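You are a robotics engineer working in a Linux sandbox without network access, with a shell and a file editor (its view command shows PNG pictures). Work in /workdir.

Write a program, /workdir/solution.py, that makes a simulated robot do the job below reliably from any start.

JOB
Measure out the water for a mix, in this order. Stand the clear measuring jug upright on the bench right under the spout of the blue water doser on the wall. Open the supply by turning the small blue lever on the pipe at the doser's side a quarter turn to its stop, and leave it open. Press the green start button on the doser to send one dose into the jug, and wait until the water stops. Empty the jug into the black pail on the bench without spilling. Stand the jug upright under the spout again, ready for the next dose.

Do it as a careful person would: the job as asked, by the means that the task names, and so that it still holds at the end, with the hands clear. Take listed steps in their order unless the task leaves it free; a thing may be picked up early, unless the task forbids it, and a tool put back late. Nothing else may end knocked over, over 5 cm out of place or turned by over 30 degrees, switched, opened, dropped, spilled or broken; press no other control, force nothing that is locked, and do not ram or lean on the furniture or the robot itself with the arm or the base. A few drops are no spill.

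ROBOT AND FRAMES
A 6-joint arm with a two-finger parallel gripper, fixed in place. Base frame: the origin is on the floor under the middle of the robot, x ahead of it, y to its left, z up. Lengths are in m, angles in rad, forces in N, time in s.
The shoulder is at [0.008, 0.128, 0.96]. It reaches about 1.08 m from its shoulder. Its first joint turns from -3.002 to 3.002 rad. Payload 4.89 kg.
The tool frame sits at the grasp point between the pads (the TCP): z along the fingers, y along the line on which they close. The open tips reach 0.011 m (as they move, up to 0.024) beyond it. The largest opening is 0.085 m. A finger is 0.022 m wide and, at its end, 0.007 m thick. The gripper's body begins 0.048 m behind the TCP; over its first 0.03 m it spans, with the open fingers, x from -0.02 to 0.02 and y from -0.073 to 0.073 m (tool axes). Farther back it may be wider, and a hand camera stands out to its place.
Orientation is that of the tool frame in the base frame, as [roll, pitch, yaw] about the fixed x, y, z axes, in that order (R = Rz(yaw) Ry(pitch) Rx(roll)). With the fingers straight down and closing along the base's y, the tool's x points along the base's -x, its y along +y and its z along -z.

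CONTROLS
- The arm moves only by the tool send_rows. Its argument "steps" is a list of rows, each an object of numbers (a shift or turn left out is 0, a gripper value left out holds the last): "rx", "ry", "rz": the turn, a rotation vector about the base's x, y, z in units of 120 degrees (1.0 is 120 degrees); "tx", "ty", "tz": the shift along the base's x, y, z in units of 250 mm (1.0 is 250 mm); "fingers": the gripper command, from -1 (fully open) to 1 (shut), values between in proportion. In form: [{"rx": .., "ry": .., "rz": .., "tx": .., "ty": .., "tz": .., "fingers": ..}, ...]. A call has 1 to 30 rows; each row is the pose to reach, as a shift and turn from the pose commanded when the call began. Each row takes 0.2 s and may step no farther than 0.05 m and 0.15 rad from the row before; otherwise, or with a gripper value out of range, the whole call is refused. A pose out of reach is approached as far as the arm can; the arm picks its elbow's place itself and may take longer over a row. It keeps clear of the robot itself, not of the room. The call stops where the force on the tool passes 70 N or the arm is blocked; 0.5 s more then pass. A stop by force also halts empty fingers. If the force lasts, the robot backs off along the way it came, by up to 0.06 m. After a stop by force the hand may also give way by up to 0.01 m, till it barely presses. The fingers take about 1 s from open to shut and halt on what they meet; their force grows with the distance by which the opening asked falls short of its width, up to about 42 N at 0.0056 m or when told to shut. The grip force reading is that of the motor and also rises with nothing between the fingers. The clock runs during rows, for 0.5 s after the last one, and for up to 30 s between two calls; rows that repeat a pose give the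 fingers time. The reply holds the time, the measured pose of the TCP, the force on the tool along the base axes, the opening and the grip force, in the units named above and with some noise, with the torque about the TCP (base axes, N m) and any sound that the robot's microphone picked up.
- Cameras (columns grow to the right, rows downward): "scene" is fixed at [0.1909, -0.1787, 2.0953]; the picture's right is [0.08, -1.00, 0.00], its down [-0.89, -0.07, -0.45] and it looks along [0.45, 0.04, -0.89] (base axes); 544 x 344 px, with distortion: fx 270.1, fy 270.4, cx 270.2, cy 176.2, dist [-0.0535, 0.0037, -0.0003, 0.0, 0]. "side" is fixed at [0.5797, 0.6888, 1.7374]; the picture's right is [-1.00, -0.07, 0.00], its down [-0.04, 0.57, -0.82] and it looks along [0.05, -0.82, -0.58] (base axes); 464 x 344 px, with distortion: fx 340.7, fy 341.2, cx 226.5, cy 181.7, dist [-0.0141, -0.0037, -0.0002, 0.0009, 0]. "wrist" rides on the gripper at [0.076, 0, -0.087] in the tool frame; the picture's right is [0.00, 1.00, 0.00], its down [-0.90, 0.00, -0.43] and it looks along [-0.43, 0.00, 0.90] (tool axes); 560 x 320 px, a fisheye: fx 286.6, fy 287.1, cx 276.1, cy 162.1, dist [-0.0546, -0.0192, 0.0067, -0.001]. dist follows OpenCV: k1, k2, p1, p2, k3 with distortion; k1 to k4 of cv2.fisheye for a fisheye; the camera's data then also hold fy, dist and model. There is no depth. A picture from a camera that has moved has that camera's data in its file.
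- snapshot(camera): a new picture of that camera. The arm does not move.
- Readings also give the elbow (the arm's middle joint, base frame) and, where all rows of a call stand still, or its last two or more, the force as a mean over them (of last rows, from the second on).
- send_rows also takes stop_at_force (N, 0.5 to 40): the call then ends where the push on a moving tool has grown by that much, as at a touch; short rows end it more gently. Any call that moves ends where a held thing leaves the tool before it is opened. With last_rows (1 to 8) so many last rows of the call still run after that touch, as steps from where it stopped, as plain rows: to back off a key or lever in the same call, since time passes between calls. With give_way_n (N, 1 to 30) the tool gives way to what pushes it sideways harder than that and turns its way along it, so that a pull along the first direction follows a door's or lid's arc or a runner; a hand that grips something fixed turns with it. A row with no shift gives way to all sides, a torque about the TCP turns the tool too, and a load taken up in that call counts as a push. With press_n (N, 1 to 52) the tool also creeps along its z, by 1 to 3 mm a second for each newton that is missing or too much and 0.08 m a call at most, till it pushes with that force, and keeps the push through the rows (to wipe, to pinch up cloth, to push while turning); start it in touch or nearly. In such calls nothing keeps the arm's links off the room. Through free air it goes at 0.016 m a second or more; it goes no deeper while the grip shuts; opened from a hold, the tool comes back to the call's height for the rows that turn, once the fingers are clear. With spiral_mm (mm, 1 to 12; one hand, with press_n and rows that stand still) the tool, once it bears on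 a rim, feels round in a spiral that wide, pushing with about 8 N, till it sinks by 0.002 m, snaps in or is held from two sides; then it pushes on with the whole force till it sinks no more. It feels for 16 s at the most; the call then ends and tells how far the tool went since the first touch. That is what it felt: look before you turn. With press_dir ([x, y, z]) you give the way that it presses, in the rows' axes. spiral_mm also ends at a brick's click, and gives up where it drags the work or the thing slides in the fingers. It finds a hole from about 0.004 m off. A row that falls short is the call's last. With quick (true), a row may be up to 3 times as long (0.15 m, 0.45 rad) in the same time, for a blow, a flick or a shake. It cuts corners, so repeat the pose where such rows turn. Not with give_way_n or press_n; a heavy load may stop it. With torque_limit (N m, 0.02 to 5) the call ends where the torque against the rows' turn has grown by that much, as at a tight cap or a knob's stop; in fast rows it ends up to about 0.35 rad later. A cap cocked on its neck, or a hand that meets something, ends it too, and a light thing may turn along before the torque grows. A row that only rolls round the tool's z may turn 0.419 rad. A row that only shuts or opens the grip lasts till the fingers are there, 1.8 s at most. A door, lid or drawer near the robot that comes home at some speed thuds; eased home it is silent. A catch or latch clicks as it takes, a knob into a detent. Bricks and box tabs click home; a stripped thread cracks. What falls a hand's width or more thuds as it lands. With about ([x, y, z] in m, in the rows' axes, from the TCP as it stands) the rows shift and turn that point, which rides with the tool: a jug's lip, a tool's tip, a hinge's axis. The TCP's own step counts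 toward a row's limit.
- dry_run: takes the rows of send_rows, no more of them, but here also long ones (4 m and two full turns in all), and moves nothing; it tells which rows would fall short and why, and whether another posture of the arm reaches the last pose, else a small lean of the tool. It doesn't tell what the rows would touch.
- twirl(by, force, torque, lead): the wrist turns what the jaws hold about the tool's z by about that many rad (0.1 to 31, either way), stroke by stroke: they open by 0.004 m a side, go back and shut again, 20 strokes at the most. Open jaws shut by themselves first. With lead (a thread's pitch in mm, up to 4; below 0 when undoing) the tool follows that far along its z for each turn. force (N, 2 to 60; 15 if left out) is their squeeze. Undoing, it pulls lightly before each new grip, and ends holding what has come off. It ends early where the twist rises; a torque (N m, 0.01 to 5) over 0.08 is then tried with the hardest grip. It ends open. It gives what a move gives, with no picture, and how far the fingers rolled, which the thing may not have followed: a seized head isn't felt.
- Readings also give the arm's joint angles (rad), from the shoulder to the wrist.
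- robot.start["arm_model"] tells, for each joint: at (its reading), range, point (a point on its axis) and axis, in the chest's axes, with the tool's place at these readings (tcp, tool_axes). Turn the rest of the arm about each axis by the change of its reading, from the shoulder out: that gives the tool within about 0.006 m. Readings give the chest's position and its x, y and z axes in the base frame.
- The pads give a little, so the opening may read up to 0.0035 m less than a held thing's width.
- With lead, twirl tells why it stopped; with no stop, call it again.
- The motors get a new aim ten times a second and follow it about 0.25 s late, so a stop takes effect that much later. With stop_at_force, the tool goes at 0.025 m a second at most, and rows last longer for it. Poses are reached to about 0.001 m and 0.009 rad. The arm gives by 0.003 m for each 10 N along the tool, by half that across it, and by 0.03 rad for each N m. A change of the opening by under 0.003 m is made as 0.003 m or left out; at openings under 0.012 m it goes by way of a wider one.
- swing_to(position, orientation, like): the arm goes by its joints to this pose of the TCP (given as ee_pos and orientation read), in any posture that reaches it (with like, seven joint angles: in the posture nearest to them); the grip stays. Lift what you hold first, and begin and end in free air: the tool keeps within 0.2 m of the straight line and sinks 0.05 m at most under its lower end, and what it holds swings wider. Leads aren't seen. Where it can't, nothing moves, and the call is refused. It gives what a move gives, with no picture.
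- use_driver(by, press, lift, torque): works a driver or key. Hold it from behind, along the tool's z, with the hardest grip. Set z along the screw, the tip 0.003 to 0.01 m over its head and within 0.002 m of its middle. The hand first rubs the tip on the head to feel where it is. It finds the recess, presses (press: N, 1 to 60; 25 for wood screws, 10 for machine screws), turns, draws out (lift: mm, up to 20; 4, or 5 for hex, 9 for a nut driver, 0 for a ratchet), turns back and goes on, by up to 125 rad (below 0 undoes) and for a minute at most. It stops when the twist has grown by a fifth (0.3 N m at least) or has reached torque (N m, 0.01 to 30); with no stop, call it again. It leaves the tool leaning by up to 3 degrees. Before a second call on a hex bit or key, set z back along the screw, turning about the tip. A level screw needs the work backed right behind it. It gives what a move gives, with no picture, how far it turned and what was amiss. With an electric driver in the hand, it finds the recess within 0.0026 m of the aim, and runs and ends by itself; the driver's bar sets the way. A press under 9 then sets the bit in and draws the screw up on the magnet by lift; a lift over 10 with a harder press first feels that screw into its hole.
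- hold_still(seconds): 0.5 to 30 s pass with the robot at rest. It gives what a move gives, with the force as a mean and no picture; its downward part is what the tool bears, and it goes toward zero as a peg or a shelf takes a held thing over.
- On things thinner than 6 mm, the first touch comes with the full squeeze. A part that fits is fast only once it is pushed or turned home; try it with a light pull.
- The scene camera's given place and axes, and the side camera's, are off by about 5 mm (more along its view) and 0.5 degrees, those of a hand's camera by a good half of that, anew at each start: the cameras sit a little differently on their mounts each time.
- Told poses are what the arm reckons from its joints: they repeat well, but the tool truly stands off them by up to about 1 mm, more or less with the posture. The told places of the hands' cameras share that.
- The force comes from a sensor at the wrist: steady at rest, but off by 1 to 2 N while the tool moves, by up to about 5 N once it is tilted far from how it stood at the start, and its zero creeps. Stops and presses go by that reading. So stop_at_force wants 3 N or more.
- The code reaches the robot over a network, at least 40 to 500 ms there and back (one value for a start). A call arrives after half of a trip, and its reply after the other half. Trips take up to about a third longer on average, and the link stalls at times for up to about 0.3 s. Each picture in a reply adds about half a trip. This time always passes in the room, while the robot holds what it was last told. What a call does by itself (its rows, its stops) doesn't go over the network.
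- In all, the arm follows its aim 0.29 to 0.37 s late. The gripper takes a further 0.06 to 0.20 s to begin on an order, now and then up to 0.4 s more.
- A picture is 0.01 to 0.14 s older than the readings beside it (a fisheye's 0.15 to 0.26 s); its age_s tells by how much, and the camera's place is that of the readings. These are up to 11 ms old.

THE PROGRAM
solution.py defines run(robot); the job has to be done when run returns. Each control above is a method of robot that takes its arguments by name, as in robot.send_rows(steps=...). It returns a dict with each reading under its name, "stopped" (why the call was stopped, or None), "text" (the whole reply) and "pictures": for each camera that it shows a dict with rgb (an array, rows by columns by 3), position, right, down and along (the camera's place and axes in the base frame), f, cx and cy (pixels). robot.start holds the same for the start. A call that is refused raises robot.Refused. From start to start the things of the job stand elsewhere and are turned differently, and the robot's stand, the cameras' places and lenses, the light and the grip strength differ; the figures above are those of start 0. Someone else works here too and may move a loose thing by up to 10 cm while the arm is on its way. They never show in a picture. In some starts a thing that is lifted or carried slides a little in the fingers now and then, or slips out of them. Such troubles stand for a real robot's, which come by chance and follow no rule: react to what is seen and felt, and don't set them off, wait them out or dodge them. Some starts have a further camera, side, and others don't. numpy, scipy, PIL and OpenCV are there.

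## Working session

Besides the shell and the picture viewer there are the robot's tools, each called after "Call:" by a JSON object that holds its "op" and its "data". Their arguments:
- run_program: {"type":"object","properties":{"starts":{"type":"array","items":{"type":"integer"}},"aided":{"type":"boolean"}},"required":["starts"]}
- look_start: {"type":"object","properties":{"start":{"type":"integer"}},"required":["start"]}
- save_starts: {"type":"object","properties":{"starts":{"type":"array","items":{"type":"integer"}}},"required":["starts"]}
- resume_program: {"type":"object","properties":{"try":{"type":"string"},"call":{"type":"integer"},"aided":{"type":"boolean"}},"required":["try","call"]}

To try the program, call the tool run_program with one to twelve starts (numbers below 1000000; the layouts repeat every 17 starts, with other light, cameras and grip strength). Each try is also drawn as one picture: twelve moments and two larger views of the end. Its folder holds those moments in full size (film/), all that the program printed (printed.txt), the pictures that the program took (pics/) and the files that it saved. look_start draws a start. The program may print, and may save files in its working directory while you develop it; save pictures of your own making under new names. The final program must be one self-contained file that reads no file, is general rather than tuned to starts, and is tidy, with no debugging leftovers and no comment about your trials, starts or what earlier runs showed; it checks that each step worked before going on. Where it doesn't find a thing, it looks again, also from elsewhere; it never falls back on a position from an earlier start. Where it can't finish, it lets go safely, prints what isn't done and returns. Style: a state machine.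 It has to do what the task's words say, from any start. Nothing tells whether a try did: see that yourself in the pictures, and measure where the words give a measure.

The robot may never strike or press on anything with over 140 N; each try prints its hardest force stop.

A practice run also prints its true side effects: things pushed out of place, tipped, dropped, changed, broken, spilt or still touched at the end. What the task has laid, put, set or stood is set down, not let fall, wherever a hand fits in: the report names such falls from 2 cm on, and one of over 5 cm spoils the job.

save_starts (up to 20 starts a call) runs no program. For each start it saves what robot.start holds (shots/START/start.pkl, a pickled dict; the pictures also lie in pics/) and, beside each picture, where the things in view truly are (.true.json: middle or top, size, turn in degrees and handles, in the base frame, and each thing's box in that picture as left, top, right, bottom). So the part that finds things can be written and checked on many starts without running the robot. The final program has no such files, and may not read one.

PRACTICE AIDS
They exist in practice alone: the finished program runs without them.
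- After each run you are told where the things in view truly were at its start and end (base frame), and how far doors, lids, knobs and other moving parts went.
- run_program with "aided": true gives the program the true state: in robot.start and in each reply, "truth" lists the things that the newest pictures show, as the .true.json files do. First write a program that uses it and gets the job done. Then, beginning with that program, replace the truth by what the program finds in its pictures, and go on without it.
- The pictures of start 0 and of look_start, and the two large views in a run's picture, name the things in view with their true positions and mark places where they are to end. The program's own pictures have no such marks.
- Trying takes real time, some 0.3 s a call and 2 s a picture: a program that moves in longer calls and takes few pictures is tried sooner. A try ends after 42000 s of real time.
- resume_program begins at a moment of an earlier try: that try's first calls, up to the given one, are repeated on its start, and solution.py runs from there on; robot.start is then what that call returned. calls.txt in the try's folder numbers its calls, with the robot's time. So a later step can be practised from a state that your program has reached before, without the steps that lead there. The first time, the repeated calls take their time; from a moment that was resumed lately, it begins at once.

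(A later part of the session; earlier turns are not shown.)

View /workdir/v/scene0.png

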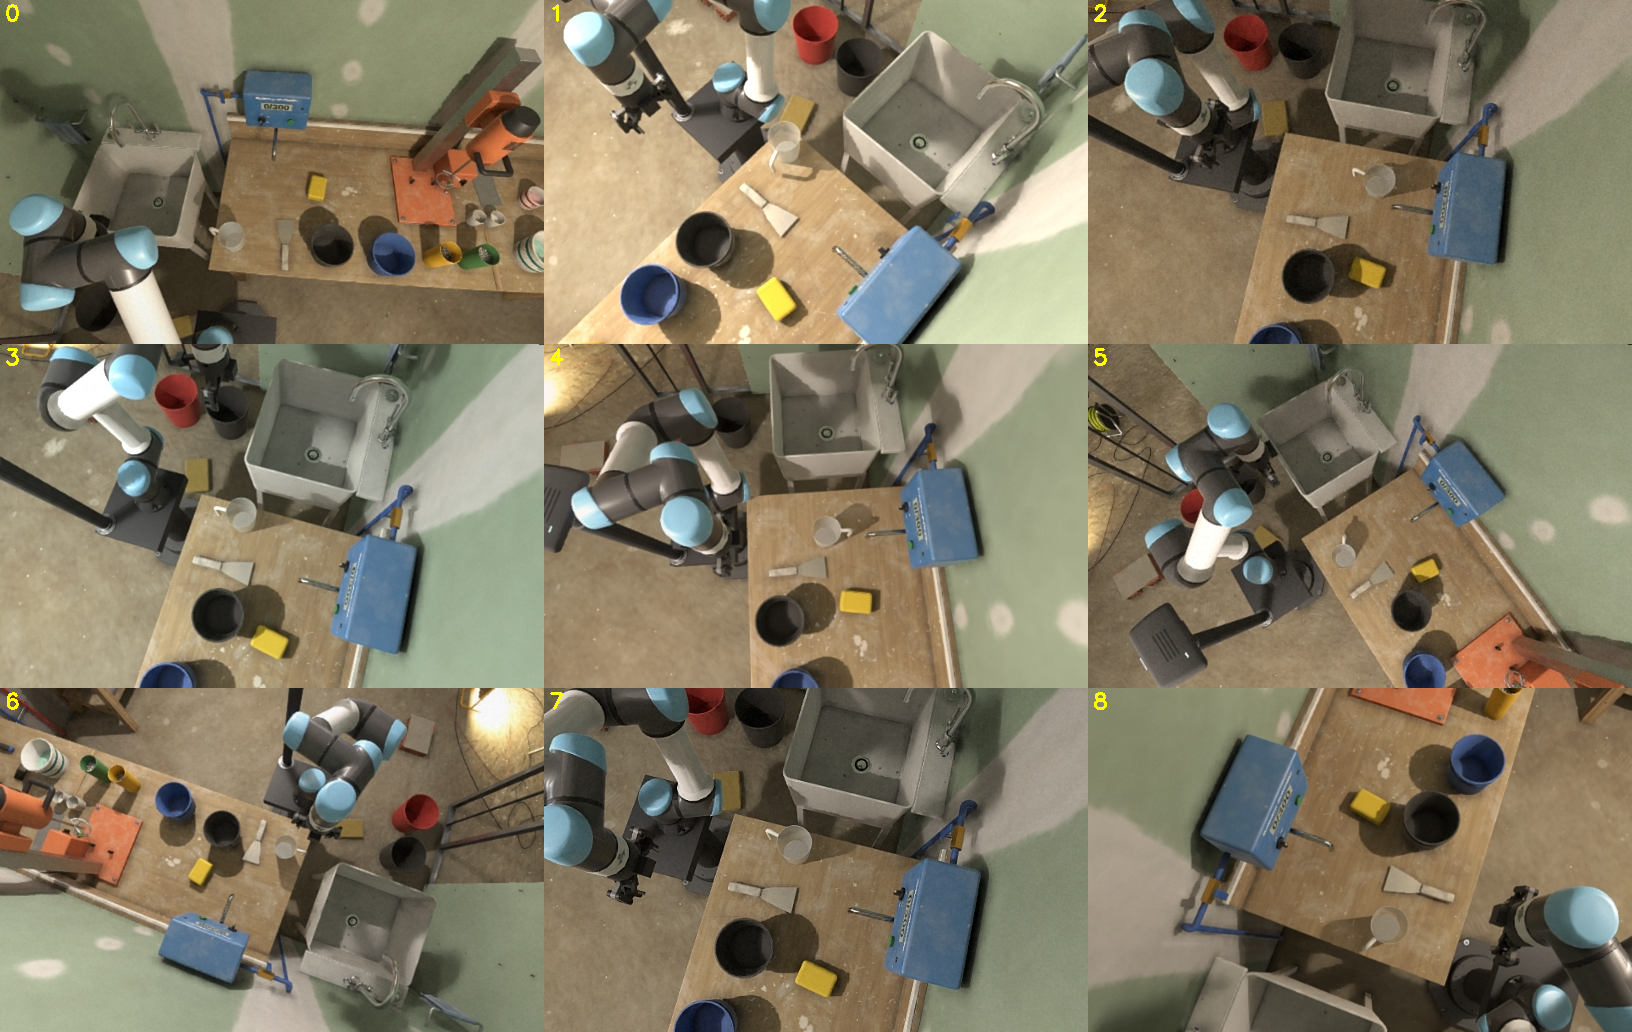

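View /workdir/v/scene1.png

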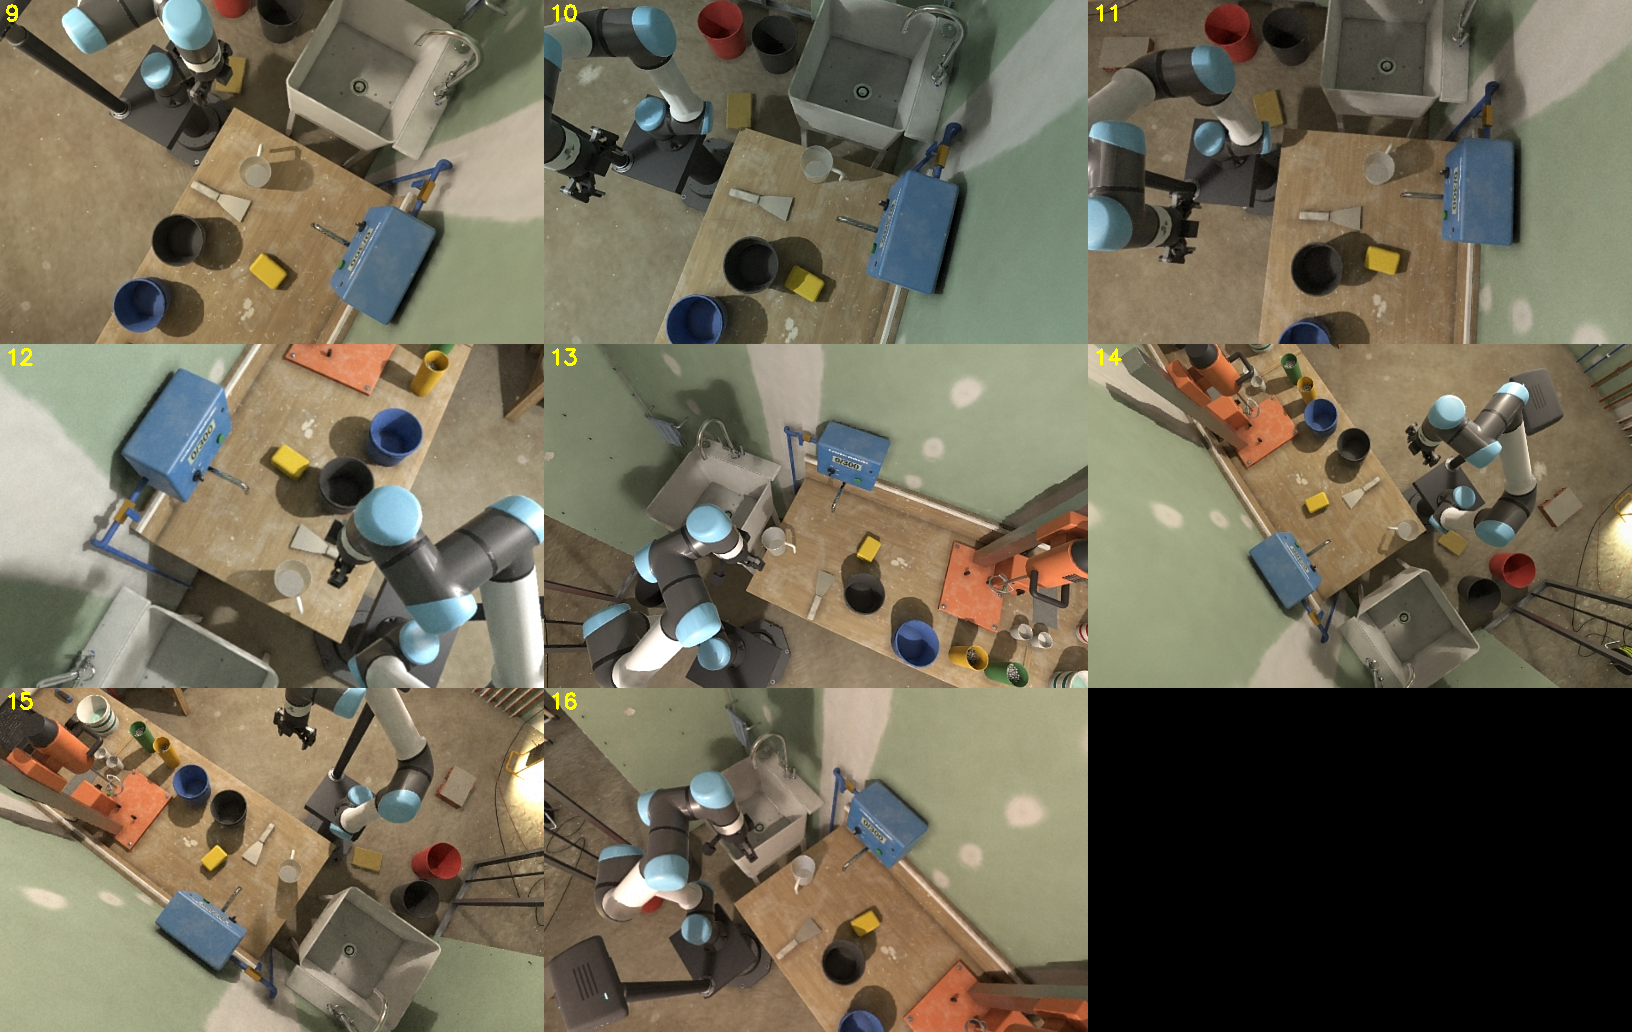

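View /workdir/v/side0.png

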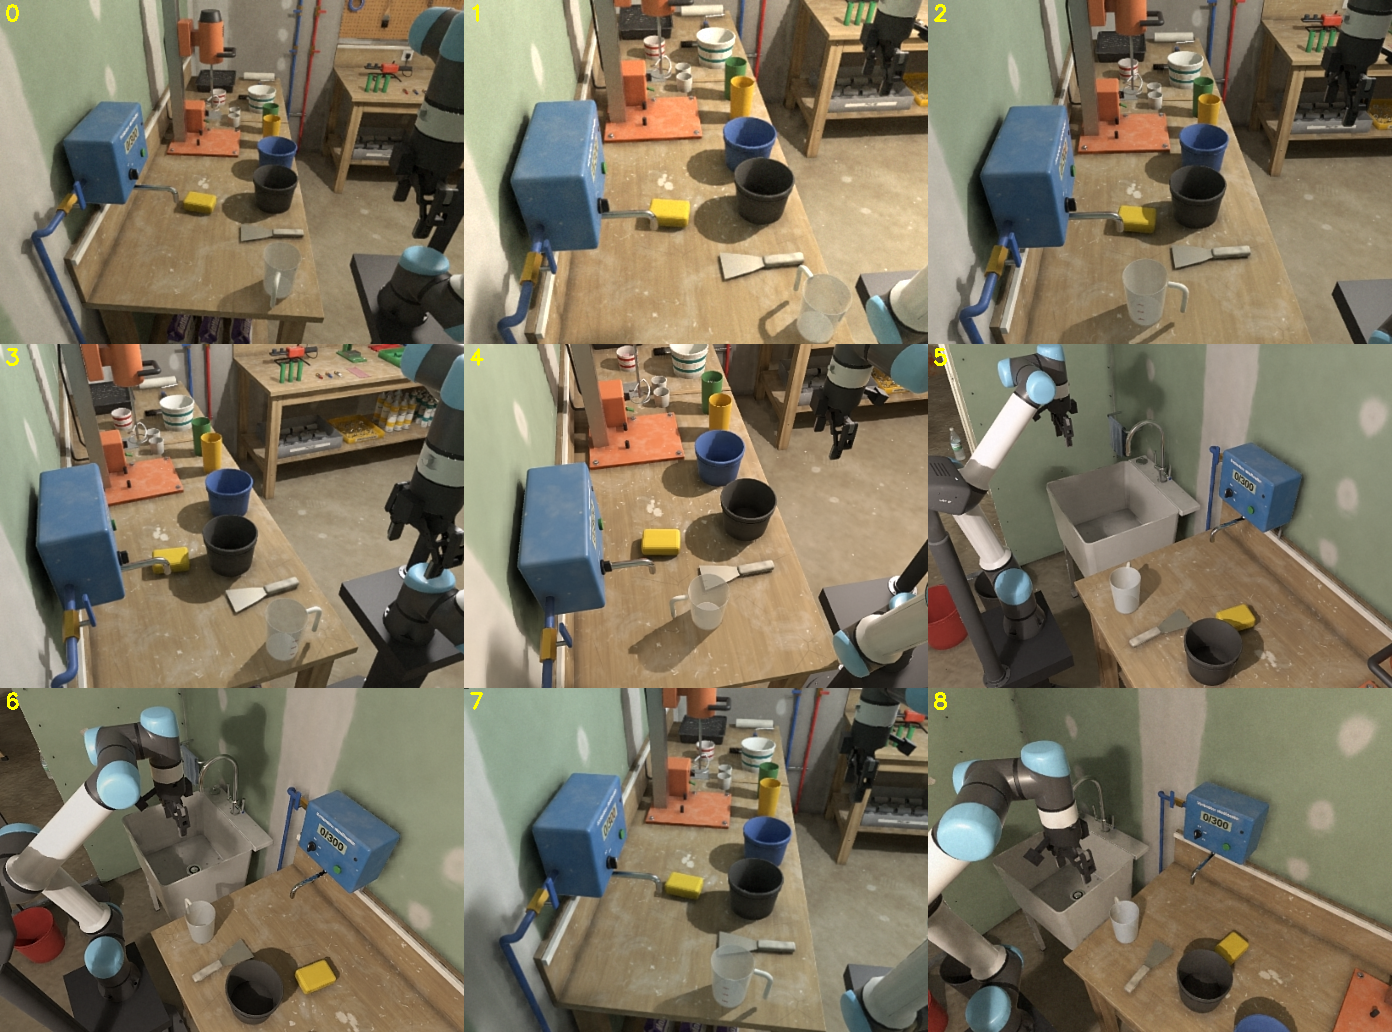

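```bash
mkdir -p /workdir/dev && cd /workdir/dev && cat > lib0.py <<'E'
import numpy as np, cv2, pickle, time
from scipy.spatial.transform import Rotation as Rot

UP = np.array([0., 0., 1.])
def unit(v):
    v = np.asarray(v, float); return v / np.linalg.norm(v)
def heading(a): return np.array([np.cos(a), np.sin(a), 0.])
def turn(axis, a): return Rot.from_rotvec(unit(axis) * a).as_matrix()
def pose(R, p):
    T = np.eye(4); T[:3, :3] = R; T[:3, 3] = p; return T
def facing(az, dip):
    """tool pointing along azimuth az, dip below the horizon, camera underneath/behind"""
    z = np.cos(dip) * heading(az) - np.sin(dip) * UP
    y = heading(az + np.pi / 2)
    return np.column_stack([np.cross(y, z), y, z])
CAM = np.array([0.076, 0, -0.087]); CAM_DIP = np.arctan2(0.43, 0.9)
def view(target, az, dip, dist):
    R = facing(az, dip + CAM_DIP)
    c = np.asarray(target) - dist * facing(az, dip)[:, 2]
    return pose(R, c - R @ CAM)
def line(A, B, step=0.03, ang=0.1):
    rv = Rot.from_matrix(B[:3, :3] @ A[:3, :3].T).as_rotvec()
    d = B[:3, 3] - A[:3, 3]
    n = max(1, int(np.ceil(max(np.linalg.norm(d) / step, np.linalg.norm(rv) / ang))))
    return [pose(Rot.from_rotvec(rv * s).as_matrix() @ A[:3, :3], A[:3, 3] + d * s) for s in np.arange(1, n + 1) / n]
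class Arm:
    def __init__(s, robot):
        s.r = robot; s.last = robot.start; s.log = []
    @property
    def T(s): return pose(Rot.from_euler('xyz', s.last['orientation']).as_matrix(), s.last['ee_pos'])
    def show(s, tag=''):
        r = s.last
        print(tag, 't', r['time'], r['ee_pos'], 'F', r['wrist_force'], 'M', r['moment'], 'gap', r['finger_gap'], r['grip_force'], 'q', r['joint angles'], 'stop', r['stopped'], list(r.get('pictures', {})))
    def follow(s, poses, gap=None, **kw):
        for i in range(0, len(poses), 30):
            A = s.T; rows = []
            for P in poses[i:i + 30]:
                rv = Rot.from_matrix(P[:3, :3] @ A[:3, :3].T).as_rotvec() / np.radians(120)
                d = (P[:3, 3] - A[:3, 3]) / 0.25
                row = dict(zip(['rx', 'ry', 'rz', 'tx', 'ty', 'tz'], map(float, [*rv, *d])))
                if gap is not None: row['fingers'] = float(np.clip(1 - 2 * gap / 0.085, -1, 1))
                rows.append(row)
            s.last = s.r.send_rows(steps=rows, **kw)
            if s.last['stopped']: print('STOP', s.last['stopped']); return False
        return True
    def go(s, B, step=0.035, ang=0.11, gap=None, **kw):
        return s.follow(line(s.T, B, step, ang), gap, **kw)
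    def grip(s, gap): return s.follow([s.T], gap)
    def snap(s, cam='wrist'):
        r = s.r.snapshot(camera=cam); s.log.append(dict(cam=cam, pic=r['pictures'][cam], T=s.T, truth=r.get('truth'))); return r
    def save(s): pickle.dump(s.log, open('log.pkl', 'wb'))
def thing(r, name):
    tr = r['truth']
    for t in (tr['things'] if isinstance(tr, dict) else tr):
        if t['name'] == name: return t
E
cat > e1.py <<'E'
def run(robot):
    a = Arm(robot); D = np.radians
    print(robot.start['truth'])
    J = thing(robot.start, 'measuring jug'); yaw = D(J['yaw'])
    c = np.array(J['centre']) - 0.028 * heading(yaw)
    S = np.array(thing(robot.start, 'doser stand')['top'])
    V = np.array(thing(robot.start, 'doser stop valve')['pivot'])
    a.go(view(c, 0, D(75), 0.35)); a.show(); print(a.last['text']); print(a.last.keys())
    r = a.snap(); print(r['text'], r.keys())
    a.go(view(c, 0, D(90), 0.3)); a.show(); a.snap()
    a.go(view(c, D(-14), D(45), 0.25)); a.show(); a.snap()
    a.go(view(S + [0.11, 0.05, 0.33], 0, D(20), 0.35)); a.show(); a.snap()
    a.go(view(S + [0.11, 0.0, 0.3], 0, D(5), 0.35)); a.show(); a.snap()
    a.go(view(V, 0, D(10), 0.25)); a.show(); a.snap()
    a.go(view(V, D(-10), D(45), 0.25)); a.show(); a.snap()
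    a.go(view(S + [0.03, 0, 0.25], D(-45), D(15), 0.33)); a.show(); a.snap()
    a.save()
E
cat lib0.py e1.py > ../solution.py
```

```text
(no output)
```

Call:
{"op": "run_program", "data": {"starts": [0], "aided": true}}

```text
start 0: the program ran to its end; ended at 19 s after 16 calls; force stops 0; side effects: none; picture: runs/002_start0/film.png
truly, at the start (base frame, m): measuring jug middle [0.464, 0.026, 0.93], turned 76.0 degrees; doser stand top [0.79, -0.15, 0.86], turned -90.0 degrees; doser stop valve middle [0.963, 0.08, 1.246], turned to 0.0 degrees (shut 0.0, open 90.0); doser start button middle [0.895, -0.21, 1.2], slid to -0.0 (shut 0.0, open 0.004); mixing pail middle [0.455, -0.419, 0.925], turned -84.0 degrees
truly, at the end (base frame, m): measuring jug middle [0.464, 0.026, 0.93], turned 76.0 degrees; doser stand top [0.79, -0.15, 0.86], turned -90.0 degrees; doser stop valve middle [0.963, 0.08, 1.246], turned to 0.0 degrees (shut 0.0, open 90.0); doser start button middle [0.895, -0.21, 1.2], slid to -0.0 (shut 0.0, open 0.004); mixing pail middle [0.455, -0.419, 0.925], turned -84.0 degrees; doser dial middle [0.891, -0.09, 1.2], turned to 0.0 degrees (shut 0.0, open 120.0)
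truly, parts that move: doser stop valve turns from 0 (shut) to 90 (open) degrees: 0 at the start, 0 to 0 on the way, 0 at the end; doser start button slides from 0 (shut) to 4 (open) mm: -0 at the start, -0 to -0 on the way, -0 at the end; doser dial turns from 0 (shut) to 120 (open) degrees: 0 at the start, 0 to 0 on the way, 0 at the end
name': 'doser stop valve', 'centre': [0.963, 0.08, 1.246], 'handles': [[0.961, 0.08, 1.266]], 'moves': 'turns', 'axis': [-1.0, 0.0, 0.0], 'pivot': [0.985, 0.08, 1.22], 'now': 0.0, 'shut_open': [0.0, 90.0]}, {'name': 'doser start button', 'centre': [0.895, -0.21, 1.2], 'handles': [[0.891, -0.21, 1.2]], 'moves': 'slides', 'axis': [1.0, 0.0, 0.0], 'now': -0.0, 'shut_open': [0.0, 0.004]}, {'name': 'mixing pail', 'centre': [0.455, -0.419, 0.925], 'size': [0.17, 0.17, 0.13], 'yaw': -84.0, 'tilt': 0, 'foot_top_z': [0.86, 0.99]}]
 t 2.8 [0.4256, -0.0015, 1.1683] F [0.6, -0.7, 0.0] M [0.09, 0.08, -0.02] gap 0.0852 0.1 q [-0.339, -0.237, 0.0, 1.679, 1.267, 1.628, -0.332] stop None []
time: 2.8
ee_pos: [0.4256, -0.0015, 1.1683]
orientation: [3.138, -0.185, 3.139]
wrist_force: [0.6, -0.7, 0.0]
moment: [0.09, 0.08, -0.02]
finger_gap: 0.0852
grip_force: 0.1
joint angles: [-0.339, -0.237, 0.0, 1.679, 1.267, 1.628, -0.332]
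elbow: [-0.032, 0.0399, 1.3729]
joints allow a turn about the tool's z of: [3.316, -2.618]
chest position: [0.0001, 0.0001, 0.96]
chest axes: [[1.0, -0.0001, 0.0], [0.0001, 1.0, 0.0], [0.0, 0.0, 1.0]]
dict_keys(['stopped', 'text', 'time', 'ee_pos', 'orientation', 'wrist_force', 'moment', 'finger_gap', 'grip_force', 'joint angles', 'elbow', "joints allow a turn about the tool's z of", 'chest position', 'chest axes', 'truth', 'pictures'])
taken dict_keys(['stopped', 'text', 'taken', 'truth', 'pictures'])
 t 4.2 [0.4879, -0.0001, 1.1188] F [0.6, -0.6, 0.4] M [0.1, 0.02, -0.03] gap 0.0852 0.1 q [-0.253, 0.079, 0.0, 1.504, 1.148, 1.684, -0.234] stop None []
 t 6.7 [0.3836, 0.0161, 1.0496] F [0.6, -0.4, 0.1] M [0.02, 0.1, 0.0] gap 0.0852 0.0 q [-0.429, -0.71, 0.0, 2.379, 2.009, 1.508, -0.173] stop None []
 t 10.0 [0.6868, -0.0999, 1.3015] F [0.2, 0.3, 0.0] M [-0.11, 0.06, -0.04] gap 0.0852 0.1 q [-0.504, -0.042, 0.0, 1.545, 2.206, 1.229, -0.374] stop None []
 t 11.6 [0.6639, -0.1495, 1.2118] F [0.4, -0.4, 0.3] M [-0.05, 0.13, 0.05] gap 0.0852 0.0 q [-0.682, -0.07, 0.0, 1.977, 2.833, 1.0, -0.391] stop None []
 t 14.2 [0.854, 0.0799, 1.2744] F [0.5, -0.2, -0.1] M [-0.08, 0.08, 0.01] gap 0.0852 0.0 q [-0.094, 0.33, 0.0, 1.314, 2.595, 1.487, -0.059] stop None []
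 t 16.1 [0.8947, 0.0896, 1.3207] F [0.0, -0.2, 0.2] M [-0.02, 0.05, 0.01] gap 0.0852 0.0 q [-0.044, 0.787, 0.0, 0.18, 1.482, 1.602, 0.077] stop None []
 t 18.6 [0.6755, -0.0062, 1.1976] F [0.0, 0.1, 0.6] M [-0.05, 0.09, -0.04] gap 0.0852 0.1 q [-0.021, 0.059, 0.0, 1.754, 2.517, 2.122, 0.557] stop None []
```

```bash
cd /workdir; ls runs/002_start0 runs/002_start0/pics; cat runs/002_start0/calls.txt | head -5; cat > dev/mont.py <<'E'
import sys,pickle,cv2,numpy as np
def mont(ims,cols,path,scale=1):
    h=max(i.shape[0] for i in ims); w=max(i.shape[1] for i in ims)
    ims=[cv2.copyMakeBorder(i,0,h-i.shape[0],0,w-i.shape[1],cv2.BORDER_CONSTANT) for i in ims]
    while len(ims)%cols: ims.append(np.zeros_like(ims[0]))
    m=np.vstack([np.hstack(ims[r:r+cols]) for r in range(0,len(ims),cols)])
    if scale!=1: m=cv2.resize(m,None,fx=scale,fy=scale,interpolation=cv2.INTER_AREA if scale<1 else cv2.INTER_CUBIC)
    cv2.imwrite(path,m)
if __name__=='__main__':
    L=pickle.load(open(sys.argv[1]+'/log.pkl','rb'))
    cols=int(sys.argv[2]) if len(sys.argv)>2 else 3
    idx=eval(sys.argv[3]) if len(sys.argv)>3 else range(len(L))
    sc=float(sys.argv[4]) if len(sys.argv)>4 else 1
    ims=[]
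    for i in idx:
        im=L[i]['pic']['rgb'][...,::-1].copy()
        if L[i]['cam']=='wrist': im=im[::-1,::-1].copy()
        cv2.putText(im,str(i),(5,20),0,0.6,(0,255,255),2); ims.append(im)
    mont(ims,cols,'/workdir/v/m.png',sc)
E
python3 dev/mont.py runs/002_start0 2 "range(8)" 1.3
```

```text
runs/002_start0:
calls.txt
film
film.png
log.pkl
pics
printed.txt
solution.py

runs/002_start0/pics:
000_scene.json
000_scene.png
000_side.json
000_side.png
000_wrist.json
000_wrist.png
002_wrist.json
002_wrist.png
004_wrist.json
004_wrist.png
007_wrist.json
007_wrist.png
009_wrist.json
009_wrist.png
011_wrist.json
011_wrist.png
014_wrist.json
014_wrist.png
016_wrist.json
016_wrist.png
018_wrist.json
018_wrist.png
1 2.8 s send_rows
2 2.8 s snapshot
3 4.2 s send_rows
4 4.2 s snapshot
5 6.7 s send_rows
```

View /workdir/v/m.png

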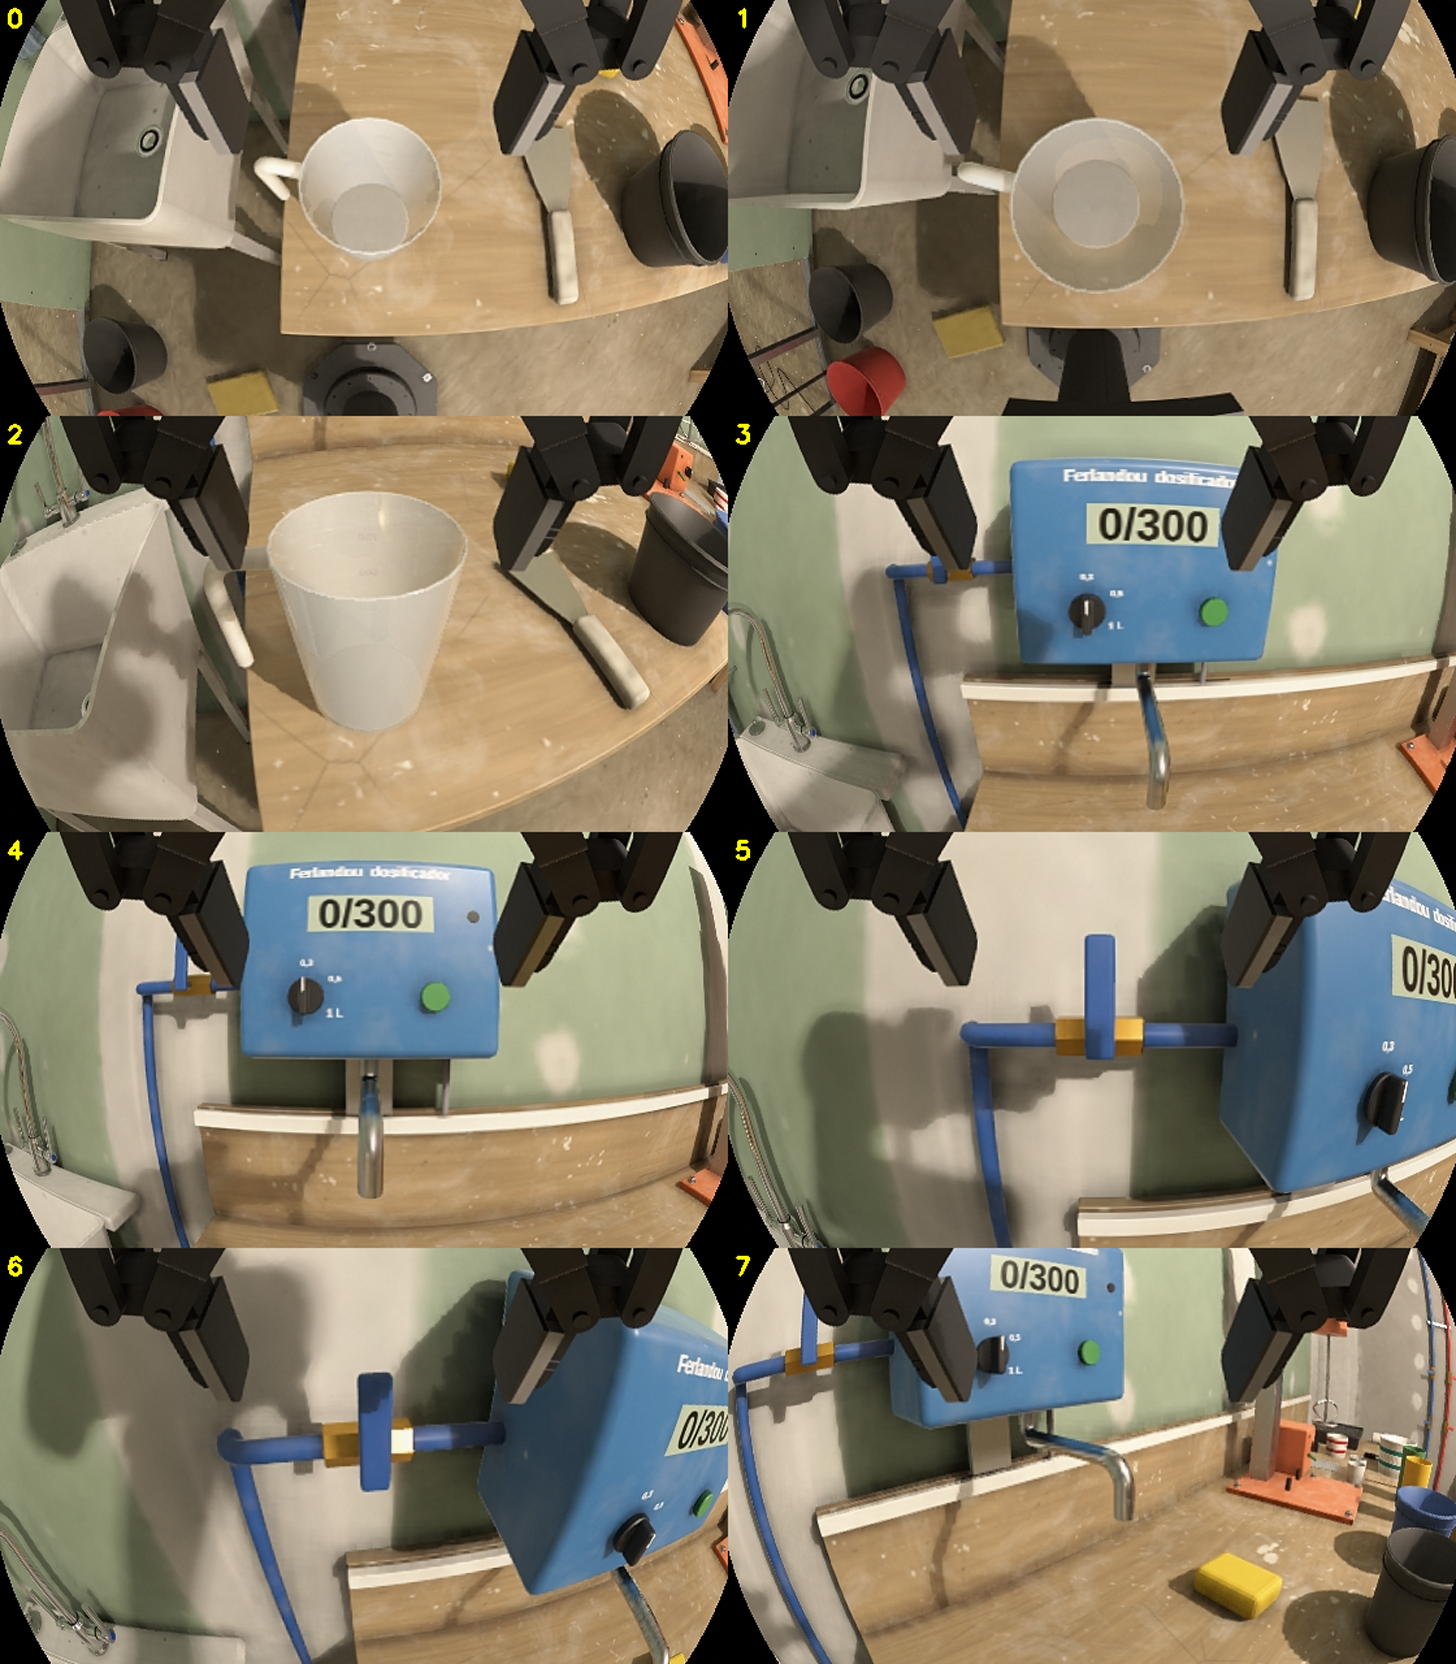

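```bash
cd /workdir/dev; cat > cam.py <<'E'
import numpy as np, cv2
def project(pic, P):
    P=np.asarray(P,float); d=P-pic['position']
    x,y,z=d@pic['right'],d@pic['down'],d@pic['along']
    k=pic['dist']
    if pic['model']=='fisheye':
        r=np.hypot(x,y)+1e-12; t=np.arctan2(r,z); t2=t*t
        s=t*(1+t2*(k[0]+t2*(k[1]+t2*(k[2]+t2*k[3]))))/r
        u,v=x*s,y*s
    else:
        x,y=x/z,y/z; r2=x*x+y*y; s=1+r2*(k[0]+r2*(k[1]+r2*k[4]))
        u=x*s+2*k[2]*x*y+k[3]*(r2+2*x*x); v=y*s+k[2]*(r2+2*y*y)+2*k[3]*x*y
    return np.stack([pic['cx']+pic['f']*u,pic['cy']+pic['fy']*v],-1)
def ray(pic,uv):
    K=np.array([[pic['f'],0,pic['cx']],[0,pic['fy'],pic['cy']],[0,0,1]])
    p=np.asarray(uv,float).reshape(-1,1,2); k=np.asarray(pic['dist'],float)
    n=(cv2.fisheye.undistortPoints(p,K,k[:4]) if pic['model']=='fisheye' else cv2.undistortPoints(p,K,k)).reshape(-1,2)
    d=n[:,:1]*pic['right']+n[:,1:]*pic['down']+pic['along']
    return (d/np.linalg.norm(d,axis=1,keepdims=True)).reshape(np.shape(uv)[:-1]+(3,))
def tri(obs):
    A=np.zeros((3,3));b=np.zeros(3)
    for pic,uv in obs:
        d=ray(pic,uv);M=np.eye(3)-np.outer(d,d);A+=M;b+=M@pic['position']
    X=np.linalg.solve(A,b)
    return X,[np.round(np.linalg.norm(project(p,X)-uv),1) for p,uv in obs]
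def onplane(pic,uv,n,c):
    d=ray(pic,uv);n=np.asarray(n,float);t=(c-pic['position']@n)/(d@n);return pic['position']+d*np.asarray(t)[...,None]
E
cat > /tmp/t.py <<'E'
import sys; sys.path.insert(0,'/workdir/dev')
from cam import *; import pickle
np.set_printoptions(precision=4,suppress=True)
L=pickle.load(open('/workdir/runs/002_start0/log.pkl','rb'))
def o(i,x,y):
    u=(x-728*(i%2)+.5)/1.3-.5; v=(y-416*(i//2)+.5)/1.3-.5
    return L[i]['pic'],np.array([559-u,319-v])
S=np.array([.79,-.15,.86])
def T(n,*obs):
    X,e=tri([o(*a) for a in obs]); print(n,X,X-S,e)
T('button',(3,1214,611),(4,436,997),(7,1089,1352),(6,704,1504))
T('spout tip',(3,1157,803),(4,370,1195),(7,1124,1519))
T('spout bend',(4,370,1130),(7,1120,1462))
T('lamp',(4,473,917),(7,1111,1288))
T('lever top',(5,1100,936),(6,376,1382))
T('lever bot',(5,1100,1058),(6,375,1489))
T('pipe elbow',(5,971,1031),(6,228,1443),(4,143,989),(3,893,571))
T('disp TL',(3,1087,504),(4,308,897),(7,992,1256))
T('disp BR',(3,1218,547),(4,432,932),(7,1086,1297))
T('box BL',(3,1022,661),(4,243,1056),(7,921,1426))
T('box BR',(3,1264,659),(4,496,1056),(7,1123,1399))
for n,a in [('TL',(4,247,866)),('TR',(4,494,870))]: print(n,onplane(*o(*a),[1,0,0],.9)-S)
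for n,a in [('lev',(5,1085,936)),('lev',(5,1115,936)),('lev',(5,1087,1058)),('lev',(5,1114,1058))]: print(n,onplane(*o(*a),[1,0,0],.959))
T('handle tip',(0,287,194),(2,247,661))
T('handle knee',(0,262,165),(2,214,572))
for a in [(1,1012,205),(1,1184,205),(1,1098,118),(1,1098,292)]: print('rim',onplane(*o(*a),[0,0,1],1.0))
for a in [(1,1053,203),(1,1140,203),(1,1096,160),(1,1096,247)]: print('bot',onplane(*o(*a),[0,0,1],.864))
for a in [(1,958,174),(1,990,167),(1,986,188)]: print('h',onplane(*o(*a),[0,0,1],.98))
for a in [(0,282,333),(1,1000,325)]: print('bench corner',onplane(*o(*a),[0,0,1],.86))
T('bench corner',(0,282,333),(1,1000,325))
T('backboard top L',(3,964,683),(4,196,1107),(5,1078,1205),(7,817,1513))
for l in L[:3]:
    p=l['pic'];R=l['T'][:3,:3];print(R.T@(p['position']-l['T'][:3,3]),R.T@p['along'],R.T@p['right'])
E
python3 /tmp/t.py
```

```text
button [ 0.8913 -0.2145  1.1986] [ 0.1013 -0.0645  0.3386] [np.float64(1.4), np.float64(1.8), np.float64(0.6), np.float64(0.8)]
spout tip [ 0.7892 -0.1549  1.0553] [-0.0008 -0.0049  0.1953] [np.float64(1.7), np.float64(1.2), np.float64(1.3)]
spout bend [ 0.7926 -0.1539  1.1056] [ 0.0026 -0.0039  0.2456] [np.float64(1.0), np.float64(0.8)]
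lamp [ 0.8964 -0.2547  1.2775] [ 0.1064 -0.1047  0.4175] [np.float64(0.7), np.float64(0.6)]
lever top [0.9537 0.0767 1.2829] [0.1637 0.2267 0.4229] [np.float64(0.2), np.float64(0.3)]
lever bot [0.9571 0.0766 1.211 ] [0.1671 0.2266 0.351 ] [np.float64(0.3), np.float64(0.3)]
pipe elbow [1.0152 0.177  1.2176] [0.2252 0.327  0.3576] [np.float64(0.6), np.float64(1.3), np.float64(0.5), np.float64(0.3)]
disp TL [ 0.8992 -0.0943  1.2954] [0.1092 0.0557 0.4354] [np.float64(0.6), np.float64(0.7), np.float64(0.3)]
disp BR [ 0.896  -0.2132  1.2605] [ 0.106  -0.0632  0.4005] [np.float64(0.3), np.float64(1.3), np.float64(1.1)]
box BL [ 0.9107 -0.0256  1.1395] [0.1207 0.1244 0.2795] [np.float64(0.1), np.float64(1.3), np.float64(1.4)]
box BR [ 0.902  -0.2825  1.1405] [ 0.112  -0.1325  0.2805] [np.float64(1.3), np.float64(1.3), np.float64(0.6)]
TL [0.11   0.1226 0.4746]
TR [ 0.11   -0.1323  0.4721]
lev [0.959  0.0853 1.2835]
lev [0.959  0.0677 1.2835]
lev [0.959  0.0843 1.2106]
lev [0.959  0.0679 1.2106]
handle tip [0.4806 0.0871 0.8848] [-0.3094  0.2371  0.0248] [np.float64(1.0), np.float64(1.4)]
handle knee [0.4809 0.0901 0.9734] [-0.3091  0.2401  0.1134] [np.float64(0.4), np.float64(0.5)]
rim [0.4555 0.0501 1.    ]
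rim [ 0.4561 -0.0583  1.    ]
rim [ 0.5105 -0.0037  1.    ]
rim [ 0.401  -0.0043  1.    ]
bot [0.4566 0.0392 0.864 ]
bot [ 0.457  -0.0467  0.864 ]
bot [ 0.4992 -0.003   0.864 ]
bot [ 0.4134 -0.0035  0.864 ]
h [0.4771 0.0953 0.98  ]
h [0.4816 0.0709 0.98  ]
h [0.467  0.0736 0.98  ]
bench corner [0.3282 0.0929 0.86  ]
bench corner [0.3265 0.0984 0.86  ]
bench corner [0.3293 0.0935 0.8686] [-0.4607  0.2435  0.0086] [np.float64(1.8), np.float64(1.9)]
backboard top L [1.0313 0.0959 1.0439] [0.2413 0.2459 0.1839] [np.float64(2.1), np.float64(0.9), np.float64(3.0), np.float64(0.8)]
[ 0.076  -0.0015 -0.0869] [-0.4305 -0.0014  0.9026] [0.0001 1.     0.0017]
[ 0.0756 -0.0019 -0.0869] [-0.4296 -0.0005  0.903 ] [-0.001  1.     0.   ]
[ 0.0754 -0.0012 -0.0864] [-0.4303 -0.0028  0.9027] [-0.0011  1.      0.0026]
```

```bash
cd /workdir/dev; cat >> lib0.py <<'E'
D = np.radians
def jugpose(p, yaw): return pose(turn(UP, yaw), p)
def grasp(dip, z=0.088, r=0.097):
    R = facing(np.pi, dip); return pose(R, np.array([r, 0, z]) - 0.005 * R[:, 2])
def shift(T, d): return pose(T[:3, :3], T[:3, 3] + np.asarray(d))
def back(T, d): return shift(T, -d * T[:3, 2])
def truthjug(a, tag):
    r = a.snap('side'); J = thing(r, 'measuring jug'); print(tag, J)
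def smooth(A, B, n):
    rv = Rot.from_matrix(B[:3, :3] @ A[:3, :3].T).as_rotvec(); d = B[:3, 3] - A[:3, 3]
    return [pose(Rot.from_rotvec(rv * s).as_matrix() @ A[:3, :3], A[:3, 3] + d * s) for s in (1 - np.cos(np.pi * np.arange(1, n + 1) / n)) / 2]
E
cat > e2.py <<'E'
def run(robot):
    a = Arm(robot)
    J = thing(robot.start, 'measuring jug'); yaw = D(J['yaw'])
    c = np.array(J['centre']) - 0.028 * heading(yaw); c[2] = 0.86
    S = np.array(thing(robot.start, 'doser stand')['top'])
    V = np.array(thing(robot.start, 'doser stop valve')['pivot'])
    B = np.array(thing(robot.start, 'doser start button')['handles'][0])
    G = grasp(D(90)); T = jugpose(c, yaw) @ G
    a.go(back(T, 0.12), gap=0.06); a.show('pre'); a.snap(); truthjug(a, 'pre')
    a.go(T, step=0.015); a.show('at'); a.grip(0.0); a.show('grip'); a.snap(); truthjug(a, 'grip')
    a.go(shift(T, [0, 0, 0.035]), step=0.007); a.show('lift'); a.last = robot.hold_still(seconds=1); a.show('hold'); a.snap(); truthjug(a, 'lift')
    goal = jugpose(S, np.pi)
    a.follow([p @ G for p in smooth(jugpose(c + [0, 0, .035], yaw), shift(goal, [-0.1, 0, 0.035]), 28)]); a.show('carry')
    a.go(shift(goal @ G, [0, 0, 0.03]), step=0.015); a.snap(); truthjug(a, 'over')
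    a.go(shift(goal @ G, [0, 0, -0.006]), step=0.003, stop_at_force=4); a.show('down'); print(a.last['text'])
    a.grip(0.06); a.show('open'); a.go(back(a.T, 0.12)); truthjug(a, 'placed')
    a.go(view(S + [0, 0, 0.08], D(-60), D(20), 0.25)); a.show(); a.snap()
    # valve
    R = facing(0, D(20))
    def tipat(p): return pose(R, np.asarray(p) - 0.024 * R[:, 2])
    def arc(t): return tipat(V + [-0.005, 0, 0] + 0.048 * np.array([0, np.sin(t), np.cos(t)]) + (0.0085 + 0.007 * np.cos(t) + 0.011 * abs(np.sin(t))) * np.array([0, -np.cos(t), np.sin(t)]))
    a.go(shift(arc(D(-12)), [-0.2, 0, 0.03]), gap=0); a.show(); a.snap()
    a.go(shift(arc(D(-12)), [-0.06, 0, 0.02])); a.snap()
    a.go(arc(D(-12)), step=0.01); a.show('in'); a.snap()
    for t in range(0, 101, 10):
        a.go(arc(D(t)), step=0.003); a.show(t); r = a.snap(); print(thing(r, 'doser stop valve'))
    a.go(shift(a.T, [0, 0, 0.02]), step=0.01); a.go(shift(a.T, [-0.15, 0, 0.03])); a.snap(); a.snap('side')
    a.save()
E
cat lib0.py e2.py > ../solution.py
```

```text
(no output)
```

Call:
{"op": "run_program", "data": {"starts": [0], "aided": true}}

```text
start 0: the program ran to its end; ended at 59 s after 53 calls; force stops 0; side effects: none; picture: runs/003_start0/film.png
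truly, at the start (base frame, m): measuring jug middle [0.464, 0.026, 0.93], turned 76.0 degrees; doser stand top [0.79, -0.15, 0.86], turned -90.0 degrees; doser stop valve middle [0.963, 0.08, 1.246], turned to 0.0 degrees (shut 0.0, open 90.0); doser start button middle [0.895, -0.21, 1.2], slid to -0.0 (shut 0.0, open 0.004); mixing pail middle [0.455, -0.419, 0.925], turned -84.0 degrees
truly, at the end (base frame, m): measuring jug middle [0.763, -0.149, 0.93], turned -180.0 degrees; doser stop valve middle [0.963, 0.106, 1.22], turned to 90.0 degrees (shut 0.0, open 90.0); doser start button middle [0.895, -0.21, 1.2], slid to -0.0 (shut 0.0, open 0.004); mixing pail middle [0.455, -0.419, 0.925], turned -84.0 degrees; doser dial middle [0.891, -0.09, 1.2], turned to 0.0 degrees (shut 0.0, open 120.0)
truly, parts that move: doser stop valve turns from 0 (shut) to 90 (open) degrees: 0 at the start, 0 to 90 on the way, 90 at the end; doser start button slides from 0 (shut) to 4 (open) mm: -0 at the start, -0 to -0 on the way, -0 at the end; doser dial turns from 0 (shut) to 120 (open) degrees: 0 at the start, 0 to 0 on the way, 0 at the end; tap spout turns from 0 (shut) to 60 (open) degrees: 0 at the start, 0 to 0 on the way, 0 at the end
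, 0.08, -0.1] gap 0.0 33.1 q [-0.058, 0.597, 0.0, 1.084, 2.908, 1.515, -0.019] stop None []
{'name': 'doser stop valve', 'centre': [0.963, 0.096, 1.24], 'handles': [[0.961, 0.109, 1.256]], 'moves': 'turns', 'axis': [-1.0, 0.0, 0.0], 'pivot': [0.985, 0.08, 1.22], 'now': 38.6, 'shut_open': [0.0, 90.0]}
50 t 47.5 [0.9569, 0.1029, 1.2763] F [3.8, -14.5, 4.6] M [-0.17, 0.13, -0.06] gap 0.0 33.6 q [-0.045, 0.602, 0.0, 1.089, 2.916, 1.525, -0.014] stop None []
{'name': 'doser stop valve', 'centre': [0.963, 0.099, 1.238], 'handles': [[0.961, 0.114, 1.252]], 'moves': 'turns', 'axis': [-1.0, 0.0, 0.0], 'pivot': [0.985, 0.08, 1.22], 'now': 46.9, 'shut_open': [0.0, 90.0]}
60 t 49.2 [0.9569, 0.1126, 1.2724] F [3.8, -13.1, 5.7] M [-0.13, 0.02, -0.06] gap 0.0 33.4 q [-0.033, 0.606, 0.0, 1.086, 2.911, 1.536, -0.009] stop None []
{'name': 'doser stop valve', 'centre': [0.963, 0.102, 1.235], 'handles': [[0.961, 0.118, 1.246]], 'moves': 'turns', 'axis': [-1.0, 0.0, 0.0], 'pivot': [0.985, 0.08, 1.22], 'now': 55.7, 'shut_open': [0.0, 90.0]}
70 t 50.8 [0.9568, 0.1177, 1.2668] F [5.7, -11.0, 8.8] M [-0.12, 0.05, -0.11] gap 0.0 33.2 q [-0.023, 0.611, 0.0, 1.094, 2.925, 1.548, -0.007] stop None []
{'name': 'doser stop valve', 'centre': [0.963, 0.103, 1.232], 'handles': [[0.961, 0.121, 1.241]], 'moves': 'turns', 'axis': [-1.0, 0.0, 0.0], 'pivot': [0.985, 0.08, 1.22], 'now': 62.7, 'shut_open': [0.0, 90.0]}
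80 t 52.5 [0.9568, 0.1245, 1.2583] F [3.4, -10.5, 11.2] M [-0.16, -0.01, 0.04] gap 0.0 34.0 q [-0.012, 0.62, 0.0, 1.107, 2.951, 1.56, -0.009] stop None []
{'name': 'doser stop valve', 'centre': [0.963, 0.105, 1.228], 'handles': [[0.961, 0.125, 1.233]], 'moves': 'turns', 'axis': [-1.0, 0.0, 0.0], 'pivot': [0.985, 0.08, 1.22], 'now': 73.2, 'shut_open': [0.0, 90.0]}
90 t 54.1 [0.9572, 0.1296, 1.2483] F [3.6, -7.5, 12.8] M [-0.12, 0.03, 0.07] gap 0.0 33.5 q [-0.007, 0.627, 0.0, 1.121, 2.974, 1.562, -0.005] stop None []
{'name': 'doser stop valve', 'centre': [0.963, 0.106, 1.222], 'handles': [[0.961, 0.126, 1.224]], 'moves': 'turns', 'axis': [-1.0, 0.0, 0.0], 'pivot': [0.985, 0.08, 1.22], 'now': 84.8, 'shut_open': [0.0, 90.0]}
100 t 55.7 [0.9572, 0.1308, 1.2431] F [5.9, -5.6, 21.9] M [-0.16, -0.06, 0.02] gap 0.0 31.6 q [-0.007, 0.63, 0.0, 1.131, 2.993, 1.557, -0.002] stop None []
{'name': 'doser stop valve', 'centre': [0.963, 0.106, 1.22], 'handles': [[0.961, 0.126, 1.22]], 'moves': 'turns', 'axis': [-1.0, 0.0, 0.0], 'pivot': [0.985, 0.08, 1.22], 'now': 90.0, 'shut_open': [0.0, 90.0]}
```

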